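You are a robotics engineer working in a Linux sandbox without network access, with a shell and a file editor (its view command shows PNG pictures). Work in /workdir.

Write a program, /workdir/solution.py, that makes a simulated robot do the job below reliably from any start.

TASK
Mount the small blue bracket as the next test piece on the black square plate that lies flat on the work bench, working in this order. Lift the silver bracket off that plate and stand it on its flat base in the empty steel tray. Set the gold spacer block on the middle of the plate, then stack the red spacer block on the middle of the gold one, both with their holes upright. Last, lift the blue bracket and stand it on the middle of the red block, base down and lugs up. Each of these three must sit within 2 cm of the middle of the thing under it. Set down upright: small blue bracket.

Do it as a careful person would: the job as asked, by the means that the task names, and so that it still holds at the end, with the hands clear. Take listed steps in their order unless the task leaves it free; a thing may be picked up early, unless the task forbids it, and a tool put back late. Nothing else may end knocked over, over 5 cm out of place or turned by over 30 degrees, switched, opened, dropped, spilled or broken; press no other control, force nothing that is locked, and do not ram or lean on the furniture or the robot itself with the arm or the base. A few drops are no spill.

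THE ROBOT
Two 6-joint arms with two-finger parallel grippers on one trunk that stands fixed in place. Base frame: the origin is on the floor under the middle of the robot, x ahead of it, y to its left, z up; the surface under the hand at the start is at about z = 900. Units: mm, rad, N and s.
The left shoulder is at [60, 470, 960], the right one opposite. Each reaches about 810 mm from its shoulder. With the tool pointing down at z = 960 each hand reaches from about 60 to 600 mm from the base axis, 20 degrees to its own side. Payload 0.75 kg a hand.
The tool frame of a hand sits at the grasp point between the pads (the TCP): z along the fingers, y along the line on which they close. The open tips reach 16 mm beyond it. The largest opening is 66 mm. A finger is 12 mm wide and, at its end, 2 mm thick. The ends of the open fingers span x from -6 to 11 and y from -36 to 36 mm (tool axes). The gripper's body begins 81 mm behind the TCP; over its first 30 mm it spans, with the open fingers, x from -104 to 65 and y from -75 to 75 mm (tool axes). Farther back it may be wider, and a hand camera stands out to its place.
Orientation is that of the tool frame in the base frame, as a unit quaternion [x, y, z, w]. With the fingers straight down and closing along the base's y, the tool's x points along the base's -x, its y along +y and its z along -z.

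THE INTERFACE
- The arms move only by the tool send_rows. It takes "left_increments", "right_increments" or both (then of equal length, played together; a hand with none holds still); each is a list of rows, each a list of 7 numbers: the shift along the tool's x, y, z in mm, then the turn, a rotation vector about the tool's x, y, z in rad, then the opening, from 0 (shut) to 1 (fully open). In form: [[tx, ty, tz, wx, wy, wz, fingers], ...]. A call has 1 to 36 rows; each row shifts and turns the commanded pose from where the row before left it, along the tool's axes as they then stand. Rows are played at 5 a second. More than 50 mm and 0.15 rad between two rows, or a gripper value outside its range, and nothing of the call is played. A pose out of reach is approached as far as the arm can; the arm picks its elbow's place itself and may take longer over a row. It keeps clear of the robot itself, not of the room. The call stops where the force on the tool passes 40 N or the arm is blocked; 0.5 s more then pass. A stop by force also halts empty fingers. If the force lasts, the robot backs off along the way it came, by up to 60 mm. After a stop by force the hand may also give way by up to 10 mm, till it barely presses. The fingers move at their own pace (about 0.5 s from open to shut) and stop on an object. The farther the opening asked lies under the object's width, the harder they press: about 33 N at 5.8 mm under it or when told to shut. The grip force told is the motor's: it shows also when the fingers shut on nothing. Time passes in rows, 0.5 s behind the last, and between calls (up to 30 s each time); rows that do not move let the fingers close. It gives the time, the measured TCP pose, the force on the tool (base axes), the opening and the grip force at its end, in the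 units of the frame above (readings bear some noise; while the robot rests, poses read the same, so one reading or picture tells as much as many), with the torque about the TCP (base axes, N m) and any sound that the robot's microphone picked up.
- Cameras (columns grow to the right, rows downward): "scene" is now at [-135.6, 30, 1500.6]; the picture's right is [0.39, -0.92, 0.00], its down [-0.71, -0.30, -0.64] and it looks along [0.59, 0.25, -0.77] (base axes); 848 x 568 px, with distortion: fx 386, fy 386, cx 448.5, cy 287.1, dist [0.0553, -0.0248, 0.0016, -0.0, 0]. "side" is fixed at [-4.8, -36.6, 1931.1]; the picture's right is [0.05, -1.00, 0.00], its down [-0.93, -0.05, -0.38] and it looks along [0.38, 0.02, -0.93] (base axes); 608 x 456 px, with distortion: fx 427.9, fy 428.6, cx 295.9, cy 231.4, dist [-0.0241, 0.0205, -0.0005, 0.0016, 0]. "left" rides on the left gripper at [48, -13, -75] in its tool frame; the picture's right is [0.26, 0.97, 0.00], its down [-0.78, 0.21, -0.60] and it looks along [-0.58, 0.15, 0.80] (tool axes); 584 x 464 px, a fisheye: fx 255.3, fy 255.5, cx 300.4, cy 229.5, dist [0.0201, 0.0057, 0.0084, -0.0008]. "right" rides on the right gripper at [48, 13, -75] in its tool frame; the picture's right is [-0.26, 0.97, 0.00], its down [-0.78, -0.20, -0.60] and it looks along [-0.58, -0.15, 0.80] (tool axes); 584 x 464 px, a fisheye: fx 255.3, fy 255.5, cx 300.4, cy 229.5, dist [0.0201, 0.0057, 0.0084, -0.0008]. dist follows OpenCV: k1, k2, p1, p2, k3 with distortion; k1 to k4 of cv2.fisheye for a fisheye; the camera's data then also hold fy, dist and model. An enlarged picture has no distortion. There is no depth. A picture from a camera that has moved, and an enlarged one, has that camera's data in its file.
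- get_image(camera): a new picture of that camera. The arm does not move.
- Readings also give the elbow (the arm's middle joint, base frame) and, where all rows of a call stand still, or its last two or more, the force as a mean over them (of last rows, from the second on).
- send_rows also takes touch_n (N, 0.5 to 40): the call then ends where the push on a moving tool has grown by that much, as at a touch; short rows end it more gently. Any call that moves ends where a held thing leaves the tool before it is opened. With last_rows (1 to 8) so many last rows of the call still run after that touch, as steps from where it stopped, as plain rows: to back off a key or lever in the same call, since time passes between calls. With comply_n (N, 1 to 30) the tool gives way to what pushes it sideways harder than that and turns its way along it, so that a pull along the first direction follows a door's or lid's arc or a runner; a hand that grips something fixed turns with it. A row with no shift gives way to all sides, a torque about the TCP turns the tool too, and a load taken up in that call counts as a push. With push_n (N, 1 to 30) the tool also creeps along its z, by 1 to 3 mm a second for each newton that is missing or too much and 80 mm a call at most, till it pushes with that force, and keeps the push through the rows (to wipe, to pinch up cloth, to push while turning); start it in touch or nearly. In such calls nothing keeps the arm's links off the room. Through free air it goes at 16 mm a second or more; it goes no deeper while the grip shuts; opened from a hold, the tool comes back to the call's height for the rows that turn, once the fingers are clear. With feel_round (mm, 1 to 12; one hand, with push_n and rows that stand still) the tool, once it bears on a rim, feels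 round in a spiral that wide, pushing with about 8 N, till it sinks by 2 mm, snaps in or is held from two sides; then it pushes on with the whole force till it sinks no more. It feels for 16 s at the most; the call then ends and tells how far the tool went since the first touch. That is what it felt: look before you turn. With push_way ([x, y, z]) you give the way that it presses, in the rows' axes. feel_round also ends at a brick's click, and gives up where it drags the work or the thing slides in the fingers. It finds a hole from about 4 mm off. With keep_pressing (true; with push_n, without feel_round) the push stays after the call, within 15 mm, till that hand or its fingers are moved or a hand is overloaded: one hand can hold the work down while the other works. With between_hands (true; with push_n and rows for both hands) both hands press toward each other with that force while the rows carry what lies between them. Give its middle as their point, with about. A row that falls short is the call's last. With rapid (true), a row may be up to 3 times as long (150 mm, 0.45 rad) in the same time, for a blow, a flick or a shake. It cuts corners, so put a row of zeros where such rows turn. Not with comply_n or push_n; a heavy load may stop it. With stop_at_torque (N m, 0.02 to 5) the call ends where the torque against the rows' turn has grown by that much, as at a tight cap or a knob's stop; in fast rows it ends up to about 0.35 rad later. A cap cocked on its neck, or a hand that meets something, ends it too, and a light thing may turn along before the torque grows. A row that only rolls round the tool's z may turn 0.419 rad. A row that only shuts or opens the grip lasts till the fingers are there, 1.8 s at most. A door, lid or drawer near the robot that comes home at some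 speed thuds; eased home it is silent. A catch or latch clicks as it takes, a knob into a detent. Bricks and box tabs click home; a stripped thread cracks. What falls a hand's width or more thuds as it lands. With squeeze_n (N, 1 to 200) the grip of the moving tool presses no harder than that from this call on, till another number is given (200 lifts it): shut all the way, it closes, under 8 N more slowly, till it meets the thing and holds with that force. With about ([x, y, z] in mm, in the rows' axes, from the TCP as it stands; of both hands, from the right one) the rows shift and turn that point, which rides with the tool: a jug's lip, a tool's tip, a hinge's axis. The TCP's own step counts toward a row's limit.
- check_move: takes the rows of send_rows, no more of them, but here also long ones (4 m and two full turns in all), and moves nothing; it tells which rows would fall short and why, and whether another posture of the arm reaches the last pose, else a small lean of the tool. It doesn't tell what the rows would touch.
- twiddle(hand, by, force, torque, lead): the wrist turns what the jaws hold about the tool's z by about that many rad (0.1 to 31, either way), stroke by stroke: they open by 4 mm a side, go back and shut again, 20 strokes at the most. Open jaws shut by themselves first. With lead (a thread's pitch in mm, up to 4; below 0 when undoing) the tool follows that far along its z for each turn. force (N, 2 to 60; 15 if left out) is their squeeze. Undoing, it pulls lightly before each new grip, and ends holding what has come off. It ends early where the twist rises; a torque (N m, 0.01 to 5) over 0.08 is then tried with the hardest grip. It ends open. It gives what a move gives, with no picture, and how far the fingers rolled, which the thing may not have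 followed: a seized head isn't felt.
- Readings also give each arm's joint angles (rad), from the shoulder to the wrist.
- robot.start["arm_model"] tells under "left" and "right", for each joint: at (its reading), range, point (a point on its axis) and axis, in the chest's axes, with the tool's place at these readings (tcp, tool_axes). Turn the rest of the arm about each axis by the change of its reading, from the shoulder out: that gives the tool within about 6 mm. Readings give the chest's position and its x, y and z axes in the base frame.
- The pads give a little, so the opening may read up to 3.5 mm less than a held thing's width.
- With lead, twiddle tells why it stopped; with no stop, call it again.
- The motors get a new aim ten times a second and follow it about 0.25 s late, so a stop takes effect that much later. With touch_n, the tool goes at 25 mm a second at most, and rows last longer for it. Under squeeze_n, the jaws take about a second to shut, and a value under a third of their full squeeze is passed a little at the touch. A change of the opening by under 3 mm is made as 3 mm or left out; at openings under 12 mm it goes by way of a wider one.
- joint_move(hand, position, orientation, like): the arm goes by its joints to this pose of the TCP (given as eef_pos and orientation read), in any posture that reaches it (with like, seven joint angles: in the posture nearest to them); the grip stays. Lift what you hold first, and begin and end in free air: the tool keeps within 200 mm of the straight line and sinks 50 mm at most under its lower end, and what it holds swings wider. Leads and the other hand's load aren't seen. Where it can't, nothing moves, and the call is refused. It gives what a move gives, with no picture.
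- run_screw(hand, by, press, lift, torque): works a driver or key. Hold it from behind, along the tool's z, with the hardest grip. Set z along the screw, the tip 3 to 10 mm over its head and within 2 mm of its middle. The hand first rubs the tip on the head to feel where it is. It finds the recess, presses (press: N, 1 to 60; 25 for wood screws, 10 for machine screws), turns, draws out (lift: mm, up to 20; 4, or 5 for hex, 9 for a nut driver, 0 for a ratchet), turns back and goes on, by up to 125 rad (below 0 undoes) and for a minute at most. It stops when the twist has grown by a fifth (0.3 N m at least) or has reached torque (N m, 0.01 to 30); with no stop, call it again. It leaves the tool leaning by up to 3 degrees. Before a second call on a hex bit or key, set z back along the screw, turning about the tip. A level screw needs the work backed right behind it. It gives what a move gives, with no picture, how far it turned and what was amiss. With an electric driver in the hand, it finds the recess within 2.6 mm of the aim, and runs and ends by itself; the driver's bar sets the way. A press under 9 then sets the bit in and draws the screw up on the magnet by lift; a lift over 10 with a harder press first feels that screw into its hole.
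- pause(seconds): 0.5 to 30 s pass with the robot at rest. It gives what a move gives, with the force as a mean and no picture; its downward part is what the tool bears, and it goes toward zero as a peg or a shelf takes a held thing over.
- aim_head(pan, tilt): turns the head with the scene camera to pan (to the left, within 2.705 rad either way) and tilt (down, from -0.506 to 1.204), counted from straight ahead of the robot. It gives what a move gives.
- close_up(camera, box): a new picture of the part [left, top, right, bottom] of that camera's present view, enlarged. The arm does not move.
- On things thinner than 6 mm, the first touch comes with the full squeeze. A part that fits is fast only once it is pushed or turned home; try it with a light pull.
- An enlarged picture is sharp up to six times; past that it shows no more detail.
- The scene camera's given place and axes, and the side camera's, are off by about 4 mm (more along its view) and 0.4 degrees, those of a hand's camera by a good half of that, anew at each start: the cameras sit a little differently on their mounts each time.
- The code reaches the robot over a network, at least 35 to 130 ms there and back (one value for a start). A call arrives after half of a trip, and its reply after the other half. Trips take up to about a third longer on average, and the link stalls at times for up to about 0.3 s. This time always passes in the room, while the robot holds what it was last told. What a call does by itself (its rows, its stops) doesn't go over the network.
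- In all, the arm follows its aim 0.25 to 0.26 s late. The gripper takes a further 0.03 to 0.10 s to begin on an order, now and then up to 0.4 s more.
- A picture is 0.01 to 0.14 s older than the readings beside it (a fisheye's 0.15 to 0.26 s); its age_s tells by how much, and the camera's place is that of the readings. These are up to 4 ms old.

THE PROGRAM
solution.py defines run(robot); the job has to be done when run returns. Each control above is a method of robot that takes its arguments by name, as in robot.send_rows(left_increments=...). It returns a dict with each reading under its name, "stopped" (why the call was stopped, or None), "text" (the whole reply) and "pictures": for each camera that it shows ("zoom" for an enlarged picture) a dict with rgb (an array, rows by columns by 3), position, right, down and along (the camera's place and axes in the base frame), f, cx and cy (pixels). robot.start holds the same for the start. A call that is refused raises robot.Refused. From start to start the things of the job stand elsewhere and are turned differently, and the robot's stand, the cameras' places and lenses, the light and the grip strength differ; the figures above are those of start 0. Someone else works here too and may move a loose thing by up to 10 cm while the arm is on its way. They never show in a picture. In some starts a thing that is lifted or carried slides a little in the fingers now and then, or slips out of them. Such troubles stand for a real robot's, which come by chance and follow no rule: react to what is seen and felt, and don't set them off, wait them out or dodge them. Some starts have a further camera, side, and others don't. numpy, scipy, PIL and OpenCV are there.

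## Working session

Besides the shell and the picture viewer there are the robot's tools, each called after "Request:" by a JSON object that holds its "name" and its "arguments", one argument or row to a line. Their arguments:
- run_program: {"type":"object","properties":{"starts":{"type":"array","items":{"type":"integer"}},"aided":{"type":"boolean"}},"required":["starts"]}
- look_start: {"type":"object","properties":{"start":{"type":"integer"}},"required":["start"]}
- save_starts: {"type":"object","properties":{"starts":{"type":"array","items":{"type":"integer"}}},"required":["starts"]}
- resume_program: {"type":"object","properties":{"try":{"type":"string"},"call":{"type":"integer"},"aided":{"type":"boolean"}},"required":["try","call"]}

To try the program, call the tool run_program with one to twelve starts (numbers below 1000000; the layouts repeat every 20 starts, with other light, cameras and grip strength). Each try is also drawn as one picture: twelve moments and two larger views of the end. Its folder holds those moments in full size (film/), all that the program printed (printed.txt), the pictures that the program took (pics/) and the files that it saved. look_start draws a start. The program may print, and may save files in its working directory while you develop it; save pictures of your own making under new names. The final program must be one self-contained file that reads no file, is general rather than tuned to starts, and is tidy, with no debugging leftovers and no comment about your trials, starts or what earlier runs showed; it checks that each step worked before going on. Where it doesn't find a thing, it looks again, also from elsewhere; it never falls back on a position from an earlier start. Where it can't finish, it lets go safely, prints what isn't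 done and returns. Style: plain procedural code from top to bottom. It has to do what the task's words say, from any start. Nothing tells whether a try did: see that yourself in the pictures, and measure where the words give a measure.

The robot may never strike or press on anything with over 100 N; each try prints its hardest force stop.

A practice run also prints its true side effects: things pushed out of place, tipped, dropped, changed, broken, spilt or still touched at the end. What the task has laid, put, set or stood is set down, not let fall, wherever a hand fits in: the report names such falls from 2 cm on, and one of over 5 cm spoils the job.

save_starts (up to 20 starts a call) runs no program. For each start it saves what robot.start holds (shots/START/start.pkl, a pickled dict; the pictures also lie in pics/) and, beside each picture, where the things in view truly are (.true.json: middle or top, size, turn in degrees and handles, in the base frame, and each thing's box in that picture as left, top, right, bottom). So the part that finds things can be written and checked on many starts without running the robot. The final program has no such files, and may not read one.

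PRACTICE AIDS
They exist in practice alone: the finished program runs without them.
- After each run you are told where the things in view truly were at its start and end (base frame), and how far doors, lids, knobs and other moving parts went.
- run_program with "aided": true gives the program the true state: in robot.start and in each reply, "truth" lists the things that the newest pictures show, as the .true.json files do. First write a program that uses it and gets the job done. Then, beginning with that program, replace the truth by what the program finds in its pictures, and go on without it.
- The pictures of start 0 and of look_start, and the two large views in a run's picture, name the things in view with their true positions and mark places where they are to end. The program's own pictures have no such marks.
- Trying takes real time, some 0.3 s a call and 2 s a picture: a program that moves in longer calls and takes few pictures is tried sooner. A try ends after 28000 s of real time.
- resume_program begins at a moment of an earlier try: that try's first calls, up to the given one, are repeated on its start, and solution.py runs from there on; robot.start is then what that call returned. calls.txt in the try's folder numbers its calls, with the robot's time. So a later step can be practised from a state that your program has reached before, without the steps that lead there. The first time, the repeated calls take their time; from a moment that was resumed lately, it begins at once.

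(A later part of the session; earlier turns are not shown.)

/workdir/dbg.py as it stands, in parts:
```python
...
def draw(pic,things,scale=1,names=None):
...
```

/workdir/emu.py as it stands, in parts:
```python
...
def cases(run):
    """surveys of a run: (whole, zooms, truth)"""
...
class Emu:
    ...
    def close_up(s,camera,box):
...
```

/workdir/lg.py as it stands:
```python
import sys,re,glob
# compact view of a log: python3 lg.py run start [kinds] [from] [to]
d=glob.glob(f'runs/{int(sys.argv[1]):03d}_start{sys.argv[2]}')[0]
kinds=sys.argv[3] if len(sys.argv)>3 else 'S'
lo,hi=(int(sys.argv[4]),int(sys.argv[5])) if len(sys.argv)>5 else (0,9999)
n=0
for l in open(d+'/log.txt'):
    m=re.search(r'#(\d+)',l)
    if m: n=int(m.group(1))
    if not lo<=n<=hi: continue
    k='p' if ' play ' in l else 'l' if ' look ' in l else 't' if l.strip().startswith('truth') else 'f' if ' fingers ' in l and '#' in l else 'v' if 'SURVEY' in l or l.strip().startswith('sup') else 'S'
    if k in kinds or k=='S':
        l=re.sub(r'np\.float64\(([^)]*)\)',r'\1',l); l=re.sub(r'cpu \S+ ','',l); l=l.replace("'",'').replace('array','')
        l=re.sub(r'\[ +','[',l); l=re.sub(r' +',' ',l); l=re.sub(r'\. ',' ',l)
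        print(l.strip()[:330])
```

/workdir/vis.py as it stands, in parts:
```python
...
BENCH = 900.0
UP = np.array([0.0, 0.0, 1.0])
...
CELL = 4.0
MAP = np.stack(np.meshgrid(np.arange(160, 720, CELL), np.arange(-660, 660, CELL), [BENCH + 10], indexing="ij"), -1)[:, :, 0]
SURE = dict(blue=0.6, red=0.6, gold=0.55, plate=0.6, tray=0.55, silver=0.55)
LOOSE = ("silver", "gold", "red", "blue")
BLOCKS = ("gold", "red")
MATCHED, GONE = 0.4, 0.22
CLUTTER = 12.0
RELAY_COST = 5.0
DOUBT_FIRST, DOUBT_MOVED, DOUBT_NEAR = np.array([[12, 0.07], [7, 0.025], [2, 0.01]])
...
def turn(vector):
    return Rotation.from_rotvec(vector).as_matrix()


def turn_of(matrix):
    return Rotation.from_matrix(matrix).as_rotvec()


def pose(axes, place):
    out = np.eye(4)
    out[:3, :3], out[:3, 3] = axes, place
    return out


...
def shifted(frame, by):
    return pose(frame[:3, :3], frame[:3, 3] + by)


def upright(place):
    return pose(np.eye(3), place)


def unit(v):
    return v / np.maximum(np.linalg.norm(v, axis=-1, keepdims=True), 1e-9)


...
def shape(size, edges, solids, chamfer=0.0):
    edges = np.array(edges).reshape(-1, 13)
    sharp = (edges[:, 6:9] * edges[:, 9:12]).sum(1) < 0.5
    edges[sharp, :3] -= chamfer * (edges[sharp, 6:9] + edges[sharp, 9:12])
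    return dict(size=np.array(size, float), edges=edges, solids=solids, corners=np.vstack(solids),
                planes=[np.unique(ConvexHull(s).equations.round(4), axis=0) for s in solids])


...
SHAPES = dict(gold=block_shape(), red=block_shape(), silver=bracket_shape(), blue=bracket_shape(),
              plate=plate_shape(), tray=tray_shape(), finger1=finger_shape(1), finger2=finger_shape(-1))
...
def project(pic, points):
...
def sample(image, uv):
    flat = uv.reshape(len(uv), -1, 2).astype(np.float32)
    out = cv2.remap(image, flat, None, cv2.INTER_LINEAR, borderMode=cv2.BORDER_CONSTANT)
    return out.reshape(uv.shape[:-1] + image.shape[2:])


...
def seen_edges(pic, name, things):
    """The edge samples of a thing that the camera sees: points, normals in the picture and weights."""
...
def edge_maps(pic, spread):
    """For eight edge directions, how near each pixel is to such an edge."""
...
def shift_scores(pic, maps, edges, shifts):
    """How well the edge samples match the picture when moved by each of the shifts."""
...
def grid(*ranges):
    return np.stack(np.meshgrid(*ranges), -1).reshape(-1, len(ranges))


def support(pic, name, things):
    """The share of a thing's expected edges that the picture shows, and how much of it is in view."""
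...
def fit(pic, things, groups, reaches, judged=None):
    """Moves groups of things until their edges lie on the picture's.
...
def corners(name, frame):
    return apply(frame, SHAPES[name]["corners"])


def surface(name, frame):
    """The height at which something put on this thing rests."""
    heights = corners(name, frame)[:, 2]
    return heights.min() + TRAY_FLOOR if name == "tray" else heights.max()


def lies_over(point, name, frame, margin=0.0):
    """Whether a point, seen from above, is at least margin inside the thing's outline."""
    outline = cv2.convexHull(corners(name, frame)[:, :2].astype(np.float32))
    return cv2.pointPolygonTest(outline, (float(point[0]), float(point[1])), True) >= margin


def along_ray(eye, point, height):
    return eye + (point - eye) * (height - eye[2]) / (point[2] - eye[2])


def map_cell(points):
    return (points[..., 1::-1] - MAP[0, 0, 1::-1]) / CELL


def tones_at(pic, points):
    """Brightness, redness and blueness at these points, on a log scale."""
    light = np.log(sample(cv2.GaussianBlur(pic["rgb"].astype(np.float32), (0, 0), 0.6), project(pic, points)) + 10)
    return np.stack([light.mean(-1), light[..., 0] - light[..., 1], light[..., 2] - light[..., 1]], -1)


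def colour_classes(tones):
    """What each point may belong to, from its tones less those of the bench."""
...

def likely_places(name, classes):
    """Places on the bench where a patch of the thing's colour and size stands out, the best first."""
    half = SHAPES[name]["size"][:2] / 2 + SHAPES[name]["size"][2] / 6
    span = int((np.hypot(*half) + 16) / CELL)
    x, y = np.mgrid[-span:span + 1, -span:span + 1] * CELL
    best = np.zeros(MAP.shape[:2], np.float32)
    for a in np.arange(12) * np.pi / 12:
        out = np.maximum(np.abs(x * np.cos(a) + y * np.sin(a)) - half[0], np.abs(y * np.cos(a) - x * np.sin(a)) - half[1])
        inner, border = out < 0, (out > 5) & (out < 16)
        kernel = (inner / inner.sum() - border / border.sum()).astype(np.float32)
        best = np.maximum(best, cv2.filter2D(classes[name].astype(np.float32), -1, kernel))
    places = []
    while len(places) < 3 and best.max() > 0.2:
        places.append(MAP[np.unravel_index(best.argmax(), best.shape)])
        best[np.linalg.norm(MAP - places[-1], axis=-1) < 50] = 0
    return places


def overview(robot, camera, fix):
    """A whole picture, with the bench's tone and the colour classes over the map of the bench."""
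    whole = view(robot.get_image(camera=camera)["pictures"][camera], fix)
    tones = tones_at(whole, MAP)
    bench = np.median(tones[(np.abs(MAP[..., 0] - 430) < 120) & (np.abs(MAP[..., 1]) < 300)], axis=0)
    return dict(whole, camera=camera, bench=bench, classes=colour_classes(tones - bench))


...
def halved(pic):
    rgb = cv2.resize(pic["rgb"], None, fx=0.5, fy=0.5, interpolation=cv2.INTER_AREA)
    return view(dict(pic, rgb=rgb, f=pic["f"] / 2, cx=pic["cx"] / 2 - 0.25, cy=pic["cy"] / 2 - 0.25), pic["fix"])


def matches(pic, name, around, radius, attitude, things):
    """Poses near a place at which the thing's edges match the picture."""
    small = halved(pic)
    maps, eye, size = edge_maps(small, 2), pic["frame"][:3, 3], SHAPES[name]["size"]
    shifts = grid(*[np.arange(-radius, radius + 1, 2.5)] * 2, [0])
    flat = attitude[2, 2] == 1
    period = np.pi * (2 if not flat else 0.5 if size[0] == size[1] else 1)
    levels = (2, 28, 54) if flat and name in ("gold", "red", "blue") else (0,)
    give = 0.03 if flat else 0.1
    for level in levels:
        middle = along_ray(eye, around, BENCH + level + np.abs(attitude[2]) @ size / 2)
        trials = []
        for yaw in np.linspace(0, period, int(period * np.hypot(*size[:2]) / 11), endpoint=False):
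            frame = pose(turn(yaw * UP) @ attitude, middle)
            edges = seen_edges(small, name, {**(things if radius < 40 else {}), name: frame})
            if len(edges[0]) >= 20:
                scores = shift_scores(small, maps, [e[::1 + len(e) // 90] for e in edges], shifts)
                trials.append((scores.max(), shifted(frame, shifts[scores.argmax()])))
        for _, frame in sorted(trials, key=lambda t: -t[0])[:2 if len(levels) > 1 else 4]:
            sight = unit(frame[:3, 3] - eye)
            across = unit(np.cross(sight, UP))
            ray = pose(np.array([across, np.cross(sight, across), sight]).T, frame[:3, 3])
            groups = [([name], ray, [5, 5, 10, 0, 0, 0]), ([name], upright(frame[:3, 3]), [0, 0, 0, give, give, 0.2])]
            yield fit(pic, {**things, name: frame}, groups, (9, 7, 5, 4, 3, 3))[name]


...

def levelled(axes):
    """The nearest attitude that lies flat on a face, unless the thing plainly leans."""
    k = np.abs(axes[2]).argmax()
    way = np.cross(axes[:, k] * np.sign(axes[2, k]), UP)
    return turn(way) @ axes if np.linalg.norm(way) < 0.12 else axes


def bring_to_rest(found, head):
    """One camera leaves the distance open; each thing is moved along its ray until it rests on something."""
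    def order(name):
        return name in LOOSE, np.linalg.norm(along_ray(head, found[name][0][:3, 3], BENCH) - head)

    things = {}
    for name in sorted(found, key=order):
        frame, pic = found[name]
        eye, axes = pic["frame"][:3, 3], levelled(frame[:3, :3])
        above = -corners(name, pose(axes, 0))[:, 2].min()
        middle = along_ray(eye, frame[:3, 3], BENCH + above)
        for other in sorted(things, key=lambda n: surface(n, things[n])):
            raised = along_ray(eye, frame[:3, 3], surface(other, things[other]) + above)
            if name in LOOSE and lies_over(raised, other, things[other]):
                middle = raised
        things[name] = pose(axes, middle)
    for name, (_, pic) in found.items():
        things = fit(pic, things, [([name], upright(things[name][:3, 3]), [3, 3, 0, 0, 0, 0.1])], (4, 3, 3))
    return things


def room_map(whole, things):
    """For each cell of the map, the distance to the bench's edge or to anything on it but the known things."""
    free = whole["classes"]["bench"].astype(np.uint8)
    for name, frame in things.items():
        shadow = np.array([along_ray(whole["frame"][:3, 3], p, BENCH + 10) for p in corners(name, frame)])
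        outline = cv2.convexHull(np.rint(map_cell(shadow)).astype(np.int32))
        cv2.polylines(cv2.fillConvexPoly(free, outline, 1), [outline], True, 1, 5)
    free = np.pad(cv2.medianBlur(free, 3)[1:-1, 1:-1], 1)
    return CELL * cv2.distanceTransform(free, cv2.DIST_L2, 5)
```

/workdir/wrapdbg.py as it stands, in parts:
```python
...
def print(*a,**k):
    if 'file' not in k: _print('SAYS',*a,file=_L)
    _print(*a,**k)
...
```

```bash
cd /workdir; cp vis.py v/vis_old15.py; cp act.py v/act_old15.py; python3 - <<'E'
s=open('vis.py').read()
a=s.index('def matches('); b=s.index('def levelled(')
new='''def refit(pic, name, frame, things, give):
    """Fits a thing whose distance from the camera is not known. Gives its likeness and its pose."""
    sight = unit(frame[:3, 3] - pic["frame"][:3, 3])
    across = unit(np.cross(sight, UP))
    ray = pose(np.array([across, np.cross(sight, across), sight]).T, frame[:3, 3])
    groups = [([name], ray, [5, 5, 10, 0, 0, 0]), ([name], upright(frame[:3, 3]), [0, 0, 0, give, give, 0.2])]
    things = fit(pic, {**things, name: frame}, groups, (9, 7, 5, 4, 3, 3))
    return likeness(pic, name, things), things[name]


def matches(pic, name, around, radius, attitude, things):
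    """Poses near a place at which the thing's edges match the picture, each after its likeness."""
    small = halved(pic)
    maps, eye, size = edge_maps(small, 2), pic["frame"][:3, 3], SHAPES[name]["size"]
    shifts = grid(*[np.arange(-radius, radius + 1, 2.5)] * 2, [0])
    flat = attitude[2, 2] == 1
    period = np.pi * (2 if not flat else 0.5 if size[0] == size[1] else 1)
    levels = (2, 28, 54) if flat and name in ("gold", "red", "blue") else (0,)
    for level in levels:
        middle = along_ray(eye, around, BENCH + level + np.abs(attitude[2]) @ size / 2)
        trials = []
        for yaw in np.linspace(0, period, int(period * np.hypot(*size[:2]) / 11), endpoint=False):
            frame = pose(turn(yaw * UP) @ attitude, middle)
            edges = seen_edges(small, name, {**(things if radius < 40 else {}), name: frame})
            if len(edges[0]) >= 20:
                scores = shift_scores(small, maps, [e[::1 + len(e) // 90] for e in edges], shifts)
                trials.append((scores.max(), shifted(frame, shifts[scores.argmax()])))
        for _, frame in sorted(trials, key=first)[-2 if len(levels) > 1 else -4:]:
            yield refit(pic, name, frame, things, 0.03 if flat else 0.1)


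def rocked(pic, name, match, things):
    """Improves the match of a thing that may lean on something, by tipping it each way in turn."""
    for _ in range(3):
        tips = [refit(pic, name, match[1] @ pose(turn(angle * axis), 0), things, 0.1)
                for axis in np.eye(3) for angle in (-0.24, -0.12, 0.12, 0.24)]
        if max(tips, key=first)[0] < match[0] + 0.03:
            break
        match = max(tips, key=first)
    return match


def likeness(pic, name, things):
    """How far the picture shows the thing, as a multiple of what makes it sure; nothing if the colours are wrong."""
    points, middle = seen_edges(pic, name, things)[0], things[name][:3, 3]
    if len(points) < 8:
        return 0.0
    inside, outside = (colour_classes(tones_at(pic, points + by * unit(points - middle)) - pic["bench"]) for by in (-2.5, 12))
    alone = not any(lies_over(middle, other, things[other], -25) for other in things if other != name)
    if inside[name].mean() < 0.3 or name in GREY and alone and outside["bench"].mean() < 0.3:
        return 0.0
    return support(pic, name, things)[0] / SURE[name]


def recognise(robot, whole, name, things):
    """Looks closely at where the thing was last. Gives its pose and the picture if it is still there."""
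    pic = close_up(robot, whole, things[name][:3, 3])
    things = fit(pic, things, [([name], upright(things[name][:3, 3]), [3, 3, 0, 0, 0, 0.08])], (14, 10, 7, 5, 4, 3, 3))
    return (things[name], pic) if likeness(pic, name, things) > 0.85 else None


def search(robot, whole, name, found, enough):
    """Looks closely at the likely places in turn. Gives the thing's pose and the picture that shows it, or None."""
    things = {n: frame for n, (frame, _) in found.items()}
    places = [(place, 25) for place in likely_places(name, whole["classes"])]
    if name == "silver":
        places = [(things[n][:3, 3], radius) for n, radius in (("plate", 40), ("tray", 110)) if n in things] + places
    if name == "gold" and "red" in things:
        places.insert(1, (things["red"][:3, 3] - 25 * UP, 15))
    best = (enough, None, None)
    for around, radius in places:
        pic, here = close_up(robot, whole, around), (0.0, None)
        for attitude in ATTITUDES if name in LOOSE else ATTITUDES[:1]:
            here = max(here, *matches(pic, name, around, radius, attitude, things), here, key=first)
            if here[0] > 1 and np.abs(attitude[2]).max() > 0.99:
                break
        else:
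            if name in LOOSE and here[0] > 0:
                here = rocked(pic, name, here, things)
        best = max(best, (*here, pic), key=first)
        if best[0] > 1:
            break
    return best[1:] if best[0] > enough else None


'''
s=s[:a]+new+s[b:]
s=s.replace('''BLOCKS = ("gold", "red")
''','''BLOCKS = ("gold", "red")
GREY = ("plate", "tray", "silver")
ATTITUDES = Rotation.from_rotvec([[0, 0, 0], [np.pi / 2, 0, 0], [0, 0.35, 0], [0.3, 0, 0]]).as_matrix()
''')
s=s.replace('''def unit(v):''','''def first(pair):
    return pair[0]


def unit(v):''')
s=s.replace('while len(places) < 3 and','while len(places) < 6 and')
s=s.replace('''        above = -corners(name, pose(axes, 0))[:, 2].min()
        middle = along_ray(eye, frame[:3, 3], BENCH + above)
        for other in sorted(things, key=lambda n: surface(n, things[n])):
            raised = along_ray(eye, frame[:3, 3], surface(other, things[other]) + above)
            if name in LOOSE and lies_over(raised, other, things[other]):
''','''        ends = corners(name, pose(axes, 0))
        above = -ends[:, 2].min()
        foot = ends[ends[:, 2] < 2 - above].mean(0)
        middle = along_ray(eye, frame[:3, 3], BENCH + above)
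        for other in sorted(things, key=lambda n: surface(n, things[n])):
            raised = along_ray(eye, frame[:3, 3], surface(other, things[other]) + above)
            if name in LOOSE and lies_over(raised + foot, other, things[other]):
''')
open('vis.py','w').write(s)
E
cat > t_emu.py <<'E'
import sys,time
from emu import *
exec(open('vis.py').read()+open('act.py').read())
from dbg import draw
np.set_printoptions(precision=1,suppress=True,linewidth=200)
run_,k=sys.argv[1],int(sys.argv[2])
w,z,t=cases('runs/'+run_)[k]; print(w,len(z),t)
r=Emu(w,z); head=overview(r,'scene',np.eye(4)); found={}
_m=matches; _r=rocked
def matches(pic,name,around,radius,att,things):
    t0=time.process_time(); fs=list(_m(pic,name,around,radius,att,things))
    if fs:
        l,f=max(fs,key=first)
        print('  ',name,around[:2],radius,turn_of(att).round(2).tolist(),'%.2f'%l,f[:3,3],'tilt %.0f'%np.degrees(np.arccos(f[2,2])),'%.1fs'%(time.process_time()-t0))
    return fs
def rocked(*a):
    t0=time.process_time(); l,f=_r(*a); print('     rocked %.2f'%l,f[:3,3],'tilt %.0f'%np.degrees(np.arccos(f[2,2])),'%.1fs'%(time.process_time()-t0)); return l,f
for n in SURE:
    h=search(r,head,n,found,0.7)
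    if h: found[n]=h
th=bring_to_rest(found,head['frame'][:3,3]); print({n:f[:3,3] for n,f in th.items()})
ims=[cv2.resize(draw(p,th),(636,428)) for n,(f,p) in found.items()]; ims+=[ims[0]*0]*(6-len(ims))
cv2.imwrite('o.jpg',np.vstack([np.hstack(ims[:3]),np.hstack(ims[3:])]))
E
python3 t_emu.py 015_start2 2;python3 t_emu.py 015_start9 2;python3 t_emu.py 015_start4 2
```

```text
runs/015_start2/pics/079_scene.png 12 [('plain ', [552.0, -242.0, 935.0], -170.0, 23), ('spacer', [321.0, -187.0, 912.0], 38.0, 0), ('black ', [470.0, -59.0, 902.0], -90.0, 0), ('spacer', [415.0, 165.0, 912.0], -147.0, 0), ('small ', [422.0, -56.0, 922.0], -90.0, 18), ('steel ', [474.0, -257.0, 911.0], -169.0, 0)]
   blue [440. -52.] 25 [0.0, 0.0, 0.0] 0.61 [427.7 -55.9 920.9] tilt 0 0.3s
   blue [440. -52.] 25 [1.57, 0.0, 0.0] 0.59 [435.8 -56.3 913.5] tilt 90 0.2s
   blue [440. -52.] 25 [0.0, 0.35, 0.0] 0.47 [418.1 -55.3 929.1] tilt 20 0.2s
   blue [440. -52.] 25 [0.3, 0.0, 0.0] 1.28 [427.8 -55.6 922.3] tilt 19 0.2s
     rocked 1.28 [427.8 -55.6 922.3] tilt 19 0.2s
   red [424. 168.] 25 [0.0, 0.0, 0.0] 1.37 [417.4 166.3 915.5] tilt 0 0.2s
   gold [ 328. -184.] 25 [0.0, 0.0, 0.0] 1.41 [ 323.8 -186.1  913.4] tilt 0 0.2s
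   plate [ 716. -368.] 25 [0.0, 0.0, 0.0] 0.62 [ 720.5 -367.2  903. ] tilt 0 0.1s
   plate [632. 144.] 25 [0.0, 0.0, 0.0] 0.93 [636.6 155.9 900.8] tilt 2 0.1s
   plate [628. 384.] 25 [0.0, 0.0, 0.0] 0.82 [636.4 402.3 900.9] tilt 2 0.1s
   plate [456. -56.] 25 [0.0, 0.0, 0.0] 1.62 [471.5 -57.8 906.5] tilt 0 0.1s
   tray [ 488. -260.] 25 [0.0, 0.0, 0.0] 1.38 [ 482.4 -258.5  906.7] tilt 1 0.2s
   silver [471.5 -57.8] 40 [0.0, 0.0, 0.0] 0.87 [425.5 -55.5 921. ] tilt 0 0.2s
   silver [471.5 -57.8] 40 [1.57, 0.0, 0.0] 0.68 [432.5 -54.4 914. ] tilt 91 0.3s
   silver [471.5 -57.8] 40 [0.0, 0.35, 0.0] 0.60 [418.2 -54.8 929. ] tilt 18 0.3s
   silver [471.5 -57.8] 40 [0.3, 0.0, 0.0] 0.55 [428.5 -56.3 921.5] tilt 19 0.3s
     rocked 0.94 [425.6 -55.4 920.8] tilt 8 0.5s
   silver [ 482.4 -258.5] 110 [0.0, 0.0, 0.0] 0.59 [ 571.9 -248.8  919.8] tilt 0 1.7s
   silver [ 482.4 -258.5] 110 [1.57, 0.0, 0.0] 0.38 [ 585.3 -253.3  912.8] tilt 86 3.3s
   silver [ 482.4 -258.5] 110 [0.0, 0.35, 0.0] 1.38 [ 560.  -243.5  933.2] tilt 24 3.4s
   silver [ 482.4 -258.5] 110 [0.3, 0.0, 0.0] 0.58 [ 555.4 -243.2  921.1] tilt 16 3.2s
     rocked 1.38 [ 560.  -243.5  933.2] tilt 24 0.3s
{'plate': array([475.6, -58.4, 902.5]), 'tray': array([ 478.1, -256.8,  911. ]), 'gold': array([ 324.5, -186.4,  912.5]), 'blue': array([427.4, -55.5, 922.8]), 'red': array([420.1, 167.2, 912.5]), 'silver': array([ 557.2, -242.5,  935.5])}
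runs/015_start9/pics/074_scene.png 8 [('plain ', [452.0, -371.0, 933.0], 171.0, 19), ('spacer', [296.0, 5.0, 912.0], 69.0, 0), ('black ', [420.0, -47.0, 902.0], -90.0, 0), ('spacer', [359.0, 92.0, 912.0], -119.0, 0), ('small ', [369.0, -45.0, 922.0], -90.0, 14), ('steel ', [381.0, -362.0, 911.0], -6.0, 0)]
   blue [380. -44.] 25 [0.0, 0.0, 0.0] 0.65 [350.1 -43.5 943.8] tilt 0 0.3s
   blue [380. -44.] 25 [1.57, 0.0, 0.0] 0.77 [382.6 -45.2 912.8] tilt 86 0.2s
   blue [380. -44.] 25 [0.0, 0.35, 0.0] 0.46 [363.4 -42.2 929.5] tilt 16 0.2s
   blue [380. -44.] 25 [0.3, 0.0, 0.0] 1.32 [369.7 -45.4 924. ] tilt 14 0.2s
     rocked 1.32 [369.7 -45.4 924. ] tilt 14 0.2s
   red [364.  96.] 25 [0.0, 0.0, 0.0] 1.37 [357.4  92.1 916.9] tilt 0 0.2s
   gold [304.   8.] 25 [0.0, 0.0, 0.0] 1.32 [296.3   5.  913.2] tilt 0 0.2s
   plate [ 716. -436.] 25 [0.0, 0.0, 0.0] 0.41 [ 722.2 -445.6  903.9] tilt 0 0.1s
   plate [ 264. -660.] 25 [0.0, 0.0, 0.0] 0.85 [ 251.2 -661.4  902.8] tilt 0 0.1s
   plate [ 684. -312.] 25 [0.0, 0.0, 0.0] 0.56 [ 690.5 -318.2  902.3] tilt 1 0.1s
   plate [ 664. -424.] 25 [0.0, 0.0, 0.0] 0.63 [ 669.1 -421.9  902.1] tilt 0 0.1s
   plate [712. 316.] 25 [0.0, 0.0, 0.0] 0.50 [733.3 339.4 902.4] tilt 0 0.1s
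   plate [580.  92.] 25 [0.0, 0.0, 0.0] 0.78 [577.8  90.6 903. ] tilt 1 0.1s
   tray [ 392. -372.] 25 [0.0, 0.0, 0.0] 1.40 [ 383.6 -366.6  908.5] tilt 0 0.3s
   silver [ 251.2 -661.4] 40 [0.0, 0.0, 0.0] 0.66 [ 200.1 -625.2  919.8] tilt 0 0.1s
   silver [ 251.2 -661.4] 40 [1.57, 0.0, 0.0] 0.19 [ 216.7 -626.5  914. ] tilt 90 0.1s
   silver [ 251.2 -661.4] 40 [0.0, 0.35, 0.0] 0.91 [ 203.9 -617.5  930.5] tilt 20 0.1s
   silver [ 251.2 -661.4] 40 [0.3, 0.0, 0.0] 0.76 [ 197.9 -621.6  923.2] tilt 19 0.1s
     rocked 1.06 [ 204.8 -616.1  929.9] tilt 28 0.6s
{'tray': array([ 381.3, -365.4,  911. ]), 'plate': array([ 251.4, -661.7,  902.5]), 'gold': array([296.8,   5. , 912.5]), 'red': array([360.9,  92.7, 912.5]), 'blue': array([371.3, -45.6, 922.3]), 'silver': array([ 202.2, -611.9,  934.1])}
runs/015_start4/pics/075_scene.png 7 [('plain ', [531.0, -181.0, 933.0], -121.0, 18), ('spacer', [339.0, -9.0, 912.0], 49.0, 0), ('black ', [470.0, -9.0, 902.0], -90.0, 0), ('spacer', [390.0, 189.0, 912.0], -158.0, 0), ('small ', [420.0, -8.0, 922.0], -90.0, 14), ('steel ', [517.0, -209.0, 911.0], -24.0, 0)]
   blue [444. -12.] 25 [0.0, 0.0, 0.0] 0.63 [433.7  -6.  920.9] tilt 0 0.3s
   blue [444. -12.] 25 [1.57, 0.0, 0.0] 0.82 [442.9  -6.6 914.1] tilt 88 0.2s
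   blue [444. -12.] 25 [0.0, 0.35, 0.0] 0.46 [425.   -7.5 929.9] tilt 19 0.2s
   blue [444. -12.] 25 [0.3, 0.0, 0.0] 1.31 [429.4  -6.1 925.7] tilt 15 0.2s
     rocked 1.31 [429.4  -6.1 925.7] tilt 15 0.2s
   red [404. 196.] 25 [0.0, 0.0, 0.0] 1.37 [396.1 192.7 917.4] tilt 1 0.2s
   gold [356.  -8.] 25 [0.0, 0.0, 0.0] 1.45 [345.9  -7.7 917. ] tilt 0 0.2s
   plate [476.  -8.] 25 [0.0, 0.0, 0.0] 1.55 [479.3  -6.3 907.9] tilt 1 0.1s
   tray [ 548. -212.] 25 [0.0, 0.0, 0.0] 1.30 [ 531.4 -209.5  913.5] tilt 1 0.2s
   silver [479.3  -6.3] 40 [0.0, 0.0, 0.0] 0.68 [433.1  -7.8 919.8] tilt 0 0.2s
   silver [479.3  -6.3] 40 [1.57, 0.0, 0.0] 0.00 [441.7  -8.8 912.7] tilt 91 0.3s
   silver [479.3  -6.3] 40 [0.0, 0.35, 0.0] 0.00 [424.5  -6.  930.2] tilt 20 0.3s
   silver [479.3  -6.3] 40 [0.3, 0.0, 0.0] 0.00 [433.3  -6.1 924.3] tilt 20 0.3s
     rocked 1.08 [432.9  -5.5 920.2] tilt 13 0.6s
{'plate': array([485.6,  -5.9, 902.5]), 'tray': array([ 534.1, -210.4,  911. ]), 'gold': array([349.7,  -7.7, 912.5]), 'red': array([400.3, 194.2, 912.5]), 'silver': array([427.9,  -5.2, 925.3]), 'blue': array([433. ,  -6.1, 922. ])}
```

```bash
cd /workdir; cat > t_rank.py <<'E'
import sys,time,collections
from emu import *
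exec(open('vis.py').read()+open('act.py').read())
N={'plain ':'silver','black ':'plate','small ':'blue','steel ':'tray'}
res=collections.defaultdict(list)
for run_ in sorted(glob.glob('runs/0*')):
    if not os.path.exists(run_+'/log.txt'): continue
    try: cs=cases(run_)
    except Exception as e: continue
    for k,(w,z,t) in enumerate(cs):
        if not t: continue
        head=overview(Emu(w,[]),'scene',np.eye(4)); eye=head['frame'][:3,3]
        for n in ('plate','tray','blue','silver'):
            c=[np.array(x[1]) for x in t if N.get(x[0])==n]
            if not c: continue
            if n=='silver' and any(N.get(x[0]) in('plate','tray') and np.linalg.norm(np.array(x[1])-c[0])<90 for x in t): continue
            if c[0][2]>990: continue
            p=along_ray(eye,c[0],910)
            d=[np.linalg.norm(q-p) for q in likely_places(n,head['classes'])]
            r=next((i for i,x in enumerate(d) if x<32),9)
            res[n+('0' if k==0 else '')].append((r,run_[5:],k))
for n,v in sorted(res.items()):
    print(n,sorted(collections.Counter(x[0] for x in v).items()),[x for x in v if x[0]>3][:8])
E
time python3 t_rank.py
```

```text
blue [(0, 231)] []
blue0 [(0, 42)] []
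plate [(0, 158), (1, 35), (2, 11), (3, 12), (4, 4), (5, 2), (9, 9)] [(4, '008_start7', 1), (4, '008_start7', 4), (4, '009_start10', 1), (4, '010_start7', 1), (5, '012_start27', 8), (9, '012_start27', 10), (5, '014_start9', 2), (9, '015_start4', 4)]
plate0 [(0, 42)] []
silver [(0, 1), (2, 1), (3, 2), (4, 1), (5, 1), (9, 12)] [(9, '006_start0', 1), (9, '006_start0', 2), (9, '006_start0', 3), (9, '006_start0', 4), (9, '009_start12', 1), (9, '009_start12', 2), (9, '009_start12', 3), (9, '009_start12', 4)]
tray [(0, 214), (9, 5)] [(9, '007_start5', 1), (9, '007_start5', 2), (9, '007_start5', 3), (9, '007_start5', 4), (9, '007_start5', 5)]
tray0 [(0, 38), (9, 1)] [(9, '007_start5', 0)]
real	0m39.266s
user	0m38.420s
sys	0m0.599s
```

```bash
cd /workdir; sed -i 's/\[x for x in v if x\[0\]>3\]\[:8\]/[x for x in v if x[0]>3 or n=="silver"][:20]/' t_rank.py; python3 t_rank.py | grep -E '^silver'; python3 -c "
from emu import *
for r,k in (('006_start0',1),('009_start12',1),('007_start5',0)): w,z,t=cases('runs/'+r)[k]; print(w,t)"; python3 lg.py 7 5 v | head -3
```

```text
silver [(0, 1), (2, 1), (3, 2), (4, 1), (5, 1), (9, 12)] [(9, '006_start0', 1), (9, '006_start0', 2), (9, '006_start0', 3), (9, '006_start0', 4), (3, '007_start6', 1), (2, '008_start6', 1), (9, '009_start12', 1), (9, '009_start12', 2), (9, '009_start12', 3), (9, '009_start12', 4), (0, '010_start14', 1), (3, '010_start15', 4), (4, '011_start18', 1), (9, '012_start20', 1), (9, '012_start20', 2), (9, '012_start20', 3), (9, '012_start20', 4), (5, '012_start26', 1)]
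runs/006_start0/pics/053_scene.png [('plain ', [445.0, -16.0, 923.0], -50.0, 0), ('spacer', [342.0, 169.0, 912.0], 127.0, 0), ('black ', [470.0, 166.0, 902.0], -90.0, 0), ('spacer', [372.0, 279.0, 912.0], 160.0, 0), ('small ', [479.0, 241.0, 919.0], 0.0, 0)]
runs/009_start12/pics/046_scene.png [('plain ', [415.0, -67.0, 923.0], -59.0, 0), ('spacer', [357.0, 159.0, 912.0], 38.0, 0), ('black ', [470.0, 99.0, 902.0], -90.0, 0), ('spacer', [392.0, 231.0, 912.0], 110.0, 0), ('small ', [483.0, 192.0, 919.0], 0.0, 0)]
runs/007_start5/pics/005_scene.png [('plain ', [420.0, -134.0, 924.0], -90.0, 0), ('spacer', [303.0, -84.0, 912.0], -159.0, 0), ('black ', [420.0, -134.0, 902.0], -90.0, 0), ('spacer', [329.0, 37.0, 912.0], -81.0, 0), ('small ', [373.0, 127.0, 919.0], 0.0, 0), ('steel ', [410.0, -313.0, 911.0], -174.0, 0)]
sup {blue: 0.57, red: 0.83, gold: 0.88, plate: 0.81, tray: 0.44, silver: 0.76} dz {blue: -1, red: 2, gold: 0, plate: 5, tray: 2, silver: -1}
#10 t8 SURVEY {blue: ([384, 116, 919], 1, 0), red: ([340, 25, 913], 8, 0), gold: ([315, -97, 912], 21, 0), plate: ([435, -149, 903], 90, 0), tray: ([426, -330, 911], 6, 0), silver: ([435, -148, 924], 90, 0)}
PLAN silver->tray {hand: right, width: 28.0, opening: 54.0, cost: 0.8, under: tray, spot: ([426.1, -330.3, 904 ]), heading: 0.3} pick [435.5 -147.6 932.3 90.7 15 -0 ]
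```

```bash
cd /workdir; python3 - <<'E'
s=open('vis.py').read()
old=s[s.index('def likely_places('):s.index('    places = []\n    while len(places)')]
new='''def likely_places(name, classes):
    """Places on the bench where a patch of the thing's colour and size stands out, the best first."""
    half = SHAPES[name]["size"][:2] / 2 + SHAPES[name]["size"][2] / 6
    span = int((np.hypot(*half) + 20) / CELL)
    x, y = np.mgrid[-span:span + 1, -span:span + 1] * CELL
    wanted = classes[name].astype(np.float32)
    unwanted = (~classes["bench"]).astype(np.float32) if name in GREY else wanted
    best = np.zeros(MAP.shape[:2], np.float32)
    for a in np.arange(12) * np.pi / 12:
        out = np.maximum(np.abs(x * np.cos(a) + y * np.sin(a)) - half[0], np.abs(y * np.cos(a) - x * np.sin(a)) - half[1])
        inner, border = out < 0, (out > 5) & (out < 20)
        best = np.maximum(best, cv2.filter2D(wanted, -1, inner / inner.sum()) - cv2.filter2D(unwanted, -1, border / border.sum()))
'''
s=s.replace(old,new); open('vis.py','w').write(s)
t=open('t_rank.py').read()
t=t.replace("            if c[0][2]>990: continue\n","            if c[0][2]>990: continue\n            if n=='silver' and not any(N.get(x[0])=='tray' for x in t) and c[0][2]>921: continue\n").replace('x<32','x<40')
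open('t_rank.py','w').write(t)
E
python3 t_rank.py
```

```text
blue [(0, 231)] []
blue0 [(0, 42)] []
plate [(0, 144), (1, 72), (2, 3), (3, 2), (4, 6), (5, 2), (9, 2)] [(5, '008_start7', 4), (4, '012_start27', 7), (5, '012_start27', 8), (9, '012_start27', 10), (9, '015_start4', 4), (4, '015_start9', 2), (4, '015_start9', 4), (4, '015_start9', 6), (4, '015_start9', 7), (4, '015_start9', 8)]
plate0 [(0, 42)] []
silver [(0, 1), (2, 1), (3, 2), (4, 1), (9, 1)] [(2, '007_start6', 1), (3, '008_start6', 1), (0, '010_start14', 1), (3, '010_start15', 4), (4, '011_start18', 1), (9, '012_start26', 1)]
tray [(0, 218), (5, 1)] [(5, '015_start4', 4)]
tray0 [(0, 39)] []
```

```bash
cd /workdir; cat > t_cls.py <<'E'
import sys
from emu import *
exec(open('vis.py').read()+open('act.py').read())
ims=[]
for r,k,n in (('012_start26',1,'silver'),('011_start18',1,'silver'),('010_start15',4,'silver'),('012_start27',10,'plate')):
    w,z,t=cases('runs/'+r)[k]; head=overview(Emu(w,[]),'scene',np.eye(4))
    a=sample(head['rgb'],project(head,MAP))[...,::-1].copy(); c=head['classes']
    b=(np.dstack([c[n]*1.,c['bench']*.5,c[n]*1.])*255).astype(np.uint8)
    for i,p in enumerate(likely_places(n,c)):
        cv2.circle(a,tuple(int(v) for v in map_cell(p)),3,(0,0,255) if i<3 else (255,0,0),1)
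    ims.append(cv2.resize(np.hstack([a[::-1,::-1],b[::-1,::-1]]),None,fx=2.4,fy=2.4))
cv2.imwrite('o.jpg',np.vstack(ims))
E
python3 t_cls.py
```

```text
(no output)
```

View /workdir/o.jpg

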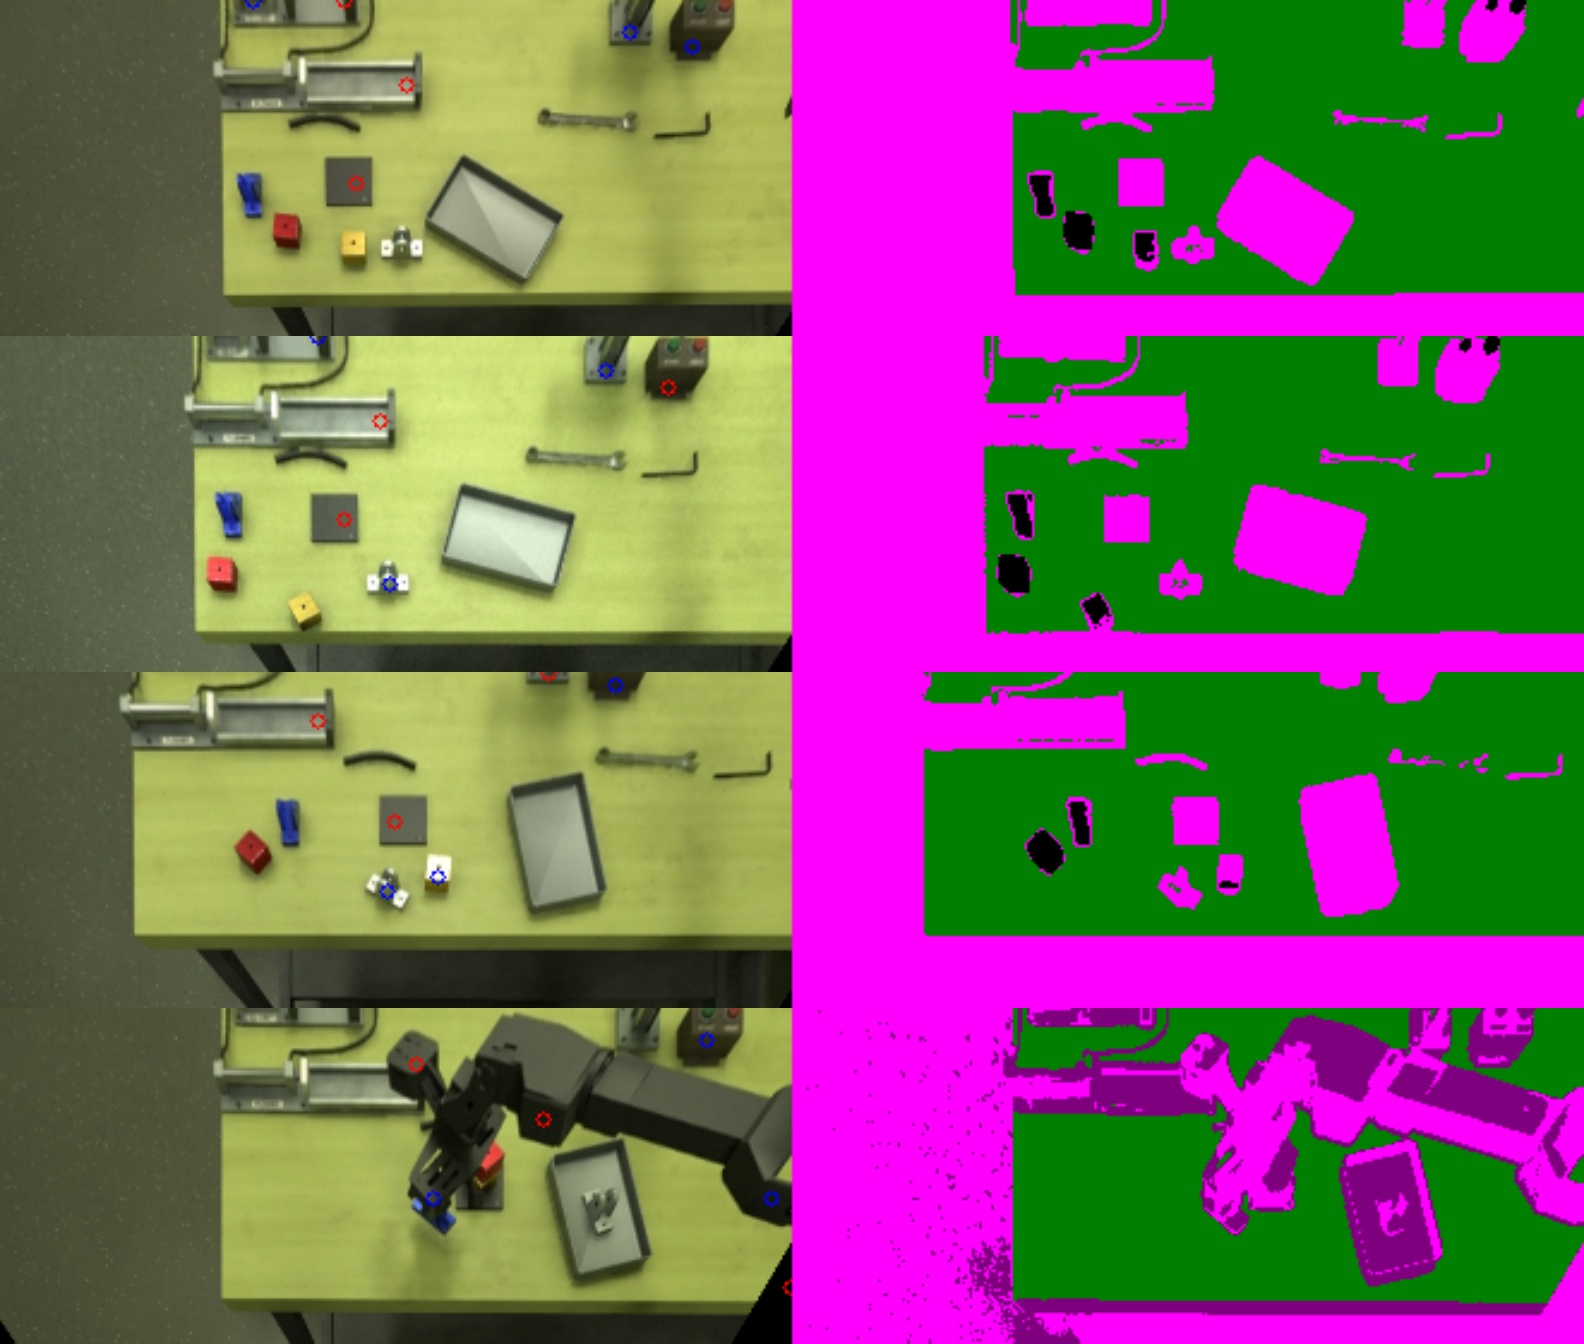

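```bash
cd /workdir; python3 - <<'E'
s=open('vis.py').read()
s=s.replace('''def likely_places(name, classes):
''','''def covered(whole, things):
    """The cells of the map that these things hide from the camera."""
    cells = np.zeros(MAP.shape[:2], np.uint8)
    for name, frame in things.items():
        shadow = np.array([along_ray(whole["frame"][:3, 3], p, BENCH + 10) for p in corners(name, frame)])
        outline = cv2.convexHull(np.rint(map_cell(shadow)).astype(np.int32))
        cv2.polylines(cv2.fillConvexPoly(cells, outline, 1), [outline], True, 1, 5)
    return cells > 0


def likely_places(whole, name, things):
''')
s=s.replace('''    wanted = classes[name].astype(np.float32)
    unwanted = (~classes["bench"]).astype(np.float32) if name in GREY else wanted
''','''    unknown = ~covered(whole, things)
    wanted = 1.0 * whole["classes"][name] * (unknown if name == "silver" else 1)
    unwanted = 1.5 * (unknown & ~whole["classes"]["bench"]) if name in GREY else wanted
''')
s=s.replace('likely_places(name, whole["classes"])','likely_places(whole, name, things)')
a=s.index('    free = whole["classes"]["bench"].astype(np.uint8)'); b=s.index('    free = np.pad(')
s=s[:a]+'    free = (whole["classes"]["bench"] | covered(whole, things)).astype(np.uint8)\n'+s[b:]
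s=s.replace("best = np.zeros(MAP.shape[:2], np.float32)","best = np.zeros(MAP.shape[:2])")
open('vis.py','w').write(s)
E
cat > t_rank.py <<'E'
import sys,time,collections
from emu import *
src=open('vis.py').read()+open('act.py').read()
for a in sys.argv[1:]:
    x,y=a.split('=>'); assert x in src; src=src.replace(x,y)
exec(src)
res=collections.defaultdict(list)
for run_ in sorted(glob.glob('runs/0*')):
    if not os.path.exists(run_+'/log.txt') or run_[5:8] in('014','015'): continue
    try: cs=cases(run_)
    except Exception as e: continue
    L=[l for l in open(run_+'/log.txt') if 'SURVEY' in l]
    for k,(w,z,t) in enumerate(cs):
        if "missing [" in L[k] and "missing []" not in L[k]: continue
        d=ast.literal_eval(L[k][L[k].index('{'):L[k].index('}')+1])
        th={n:pose(turn(np.radians(v[1])*UP),v[0]) for n,v in d.items()}
        head=overview(Emu(w,[]),'scene',np.eye(4)); eye=head['frame'][:3,3]; known={}
        if len(th)<6: continue
        for n in SURE:
            c=th[n][:3,3]
            if not(n=='silver' and any(lies_over(c,o,th[o]) for o in('plate','tray'))) and not (n=='gold' and lies_over(c,'red',th['red'])) and n not in ('blue','red'):
                p=along_ray(eye,c,910)
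                r=next((i for i,q in enumerate(likely_places(head,n,known)) if np.linalg.norm(q-p)<27),9)
                res[n+('0' if k==0 else '')].append((r,run_[5:],k))
            known[n]=th[n]
for n,v in sorted(res.items()):
    print(n,sorted(collections.Counter(x[0] for x in v).items()),[x for x in v if x[0]>3][:6])
E
python3 t_rank.py & python3 t_rank.py '1.5 * (unknown=>1.0 * (unknown' > o1.txt; wait; cat o1.txt
```

```text
gold [(0, 102), (1, 4), (9, 1)] [(9, '007_start1', 4)]
gold0 [(0, 34), (1, 2)] []
plate [(0, 185), (1, 10)] []
plate0 [(0, 36)] []
silver [(0, 5), (1, 1)] []
tray [(0, 195)] []
tray0 [(0, 36)] []
gold [(0, 102), (1, 4), (9, 1)] [(9, '007_start1', 4)]
gold0 [(0, 34), (1, 2)] []
plate [(0, 175), (1, 19), (2, 1)] []
plate0 [(0, 36)] []
silver [(0, 2), (1, 1), (2, 2), (3, 1)] []
tray [(0, 195)] []
tray0 [(0, 36)] []
```

```bash
cd /workdir; python3 - <<'E'
s=open('vis.py').read()
a=s.index('def likeness('); b=s.index('def recognise(')
s=s[:a]+'''def likeness(pic, name, things):
    """How far the picture shows the thing, as a multiple of what makes it sure; nothing if it cannot be the thing."""
    points, frame = seen_edges(pic, name, things)[0], things[name]
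    middle, others = frame[:3, 3], [n for n in things if n != name]
    if len(points) < 8 or any(np.linalg.norm(things[n][:3, 3] - middle) < 14 for n in others if {n, name} < set(LOOSE)):
        return 0.0
    inside, outside = (colour_classes(tones_at(pic, points + by * unit(points - middle)) - pic["bench"]) for by in (-2.5, 12))
    alone = not any(lies_over(middle, n, things[n], -25) for n in others)
    if inside[name].mean() < 0.3 or name in GREY and alone and outside["bench"].mean() < 0.5:
        return 0.0
    return support(pic, name, things)[0] / SURE[name] * (1.0 if np.abs(frame[2, :3]).max() > 0.99 else 0.85)


'''+s[b:]
s=s.replace('while len(places) < 6 and','while len(places) < 4 and')
open('vis.py','w').write(s)
E
cat > t_all.py <<'E'
import sys,time,collections
from emu import *
exec(open('vis.py').read()+open('act.py').read())
part=int(sys.argv[1]); pat=sys.argv[2] if len(sys.argv)>2 else 'runs/0*'
N={'plain ':'silver','black ':'plate','small ':'blue','steel ':'tray'}
np.set_printoptions(precision=0,suppress=True,linewidth=200)
for run_ in sorted(glob.glob(pat))[part::2]:
    if not os.path.exists(run_+'/log.txt'): continue
    try: cs=cases(run_)
    except Exception as e: continue
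    L=[l for l in open(run_+'/log.txt') if 'SURVEY' in l]
    for k,(w,z,t) in enumerate(cs):
        if len(z)<6 or not t: continue
        t0=time.process_time(); r=Emu(w,z); head=overview(r,'scene',np.eye(4)); found={}; lk={}
        for n in SURE:
            h=search(r,head,n,found,0.7)
            if h: lk[n]=likeness(h[1],n,{**{m:f for m,(f,_) in found.items()},n:h[0]}); found[n]=h
        th=bring_to_rest(found,head['frame'][:3,3]); bad=[]; errs={}
        for n in SURE:
            c=[x for x in t if N.get(x[0])==n or x[0]=='spacer' and n in BLOCKS]
            if n not in th: bad.append(n+' missing'); continue
            if not c: continue
            x=min(c,key=lambda x:np.linalg.norm((th[n][:3,3]-x[1])*[1,1,3])); errs[n]=(th[n][:3,3]-x[1],np.degrees(np.arccos(min(abs(th[n][2,2]),1)))-min(x[3],180-x[3]))
        med=np.median([e for e,_ in errs.values()],0)*[1,1,0]
        for n,(e,tl) in errs.items():
            if np.linalg.norm((e-med)[:2])>9 or abs(e[2])>4 or abs(tl)>5: bad.append(f'{n} {e-med} tilt {tl:.0f} lk {lk[n]:.2f}')
        print(run_[5:],k,'%.0fs'%(time.process_time()-t0),r.n,{n:round(v,2) for n,v in lk.items() if v<1.1},'BAD' if bad else 'ok',bad,flush=True)
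E
(python3 t_all.py 0 > o0.txt 2>&1 & python3 t_all.py 1 > o1.txt 2>&1; wait); cat o0.txt o1.txt | grep -c ok;  cat o0.txt o1.txt | grep -v ' ok ' | sort
```

```text
Still running in the background as job /tmp/bash_jobs.1000/86d42500793b (pid 4305).
```

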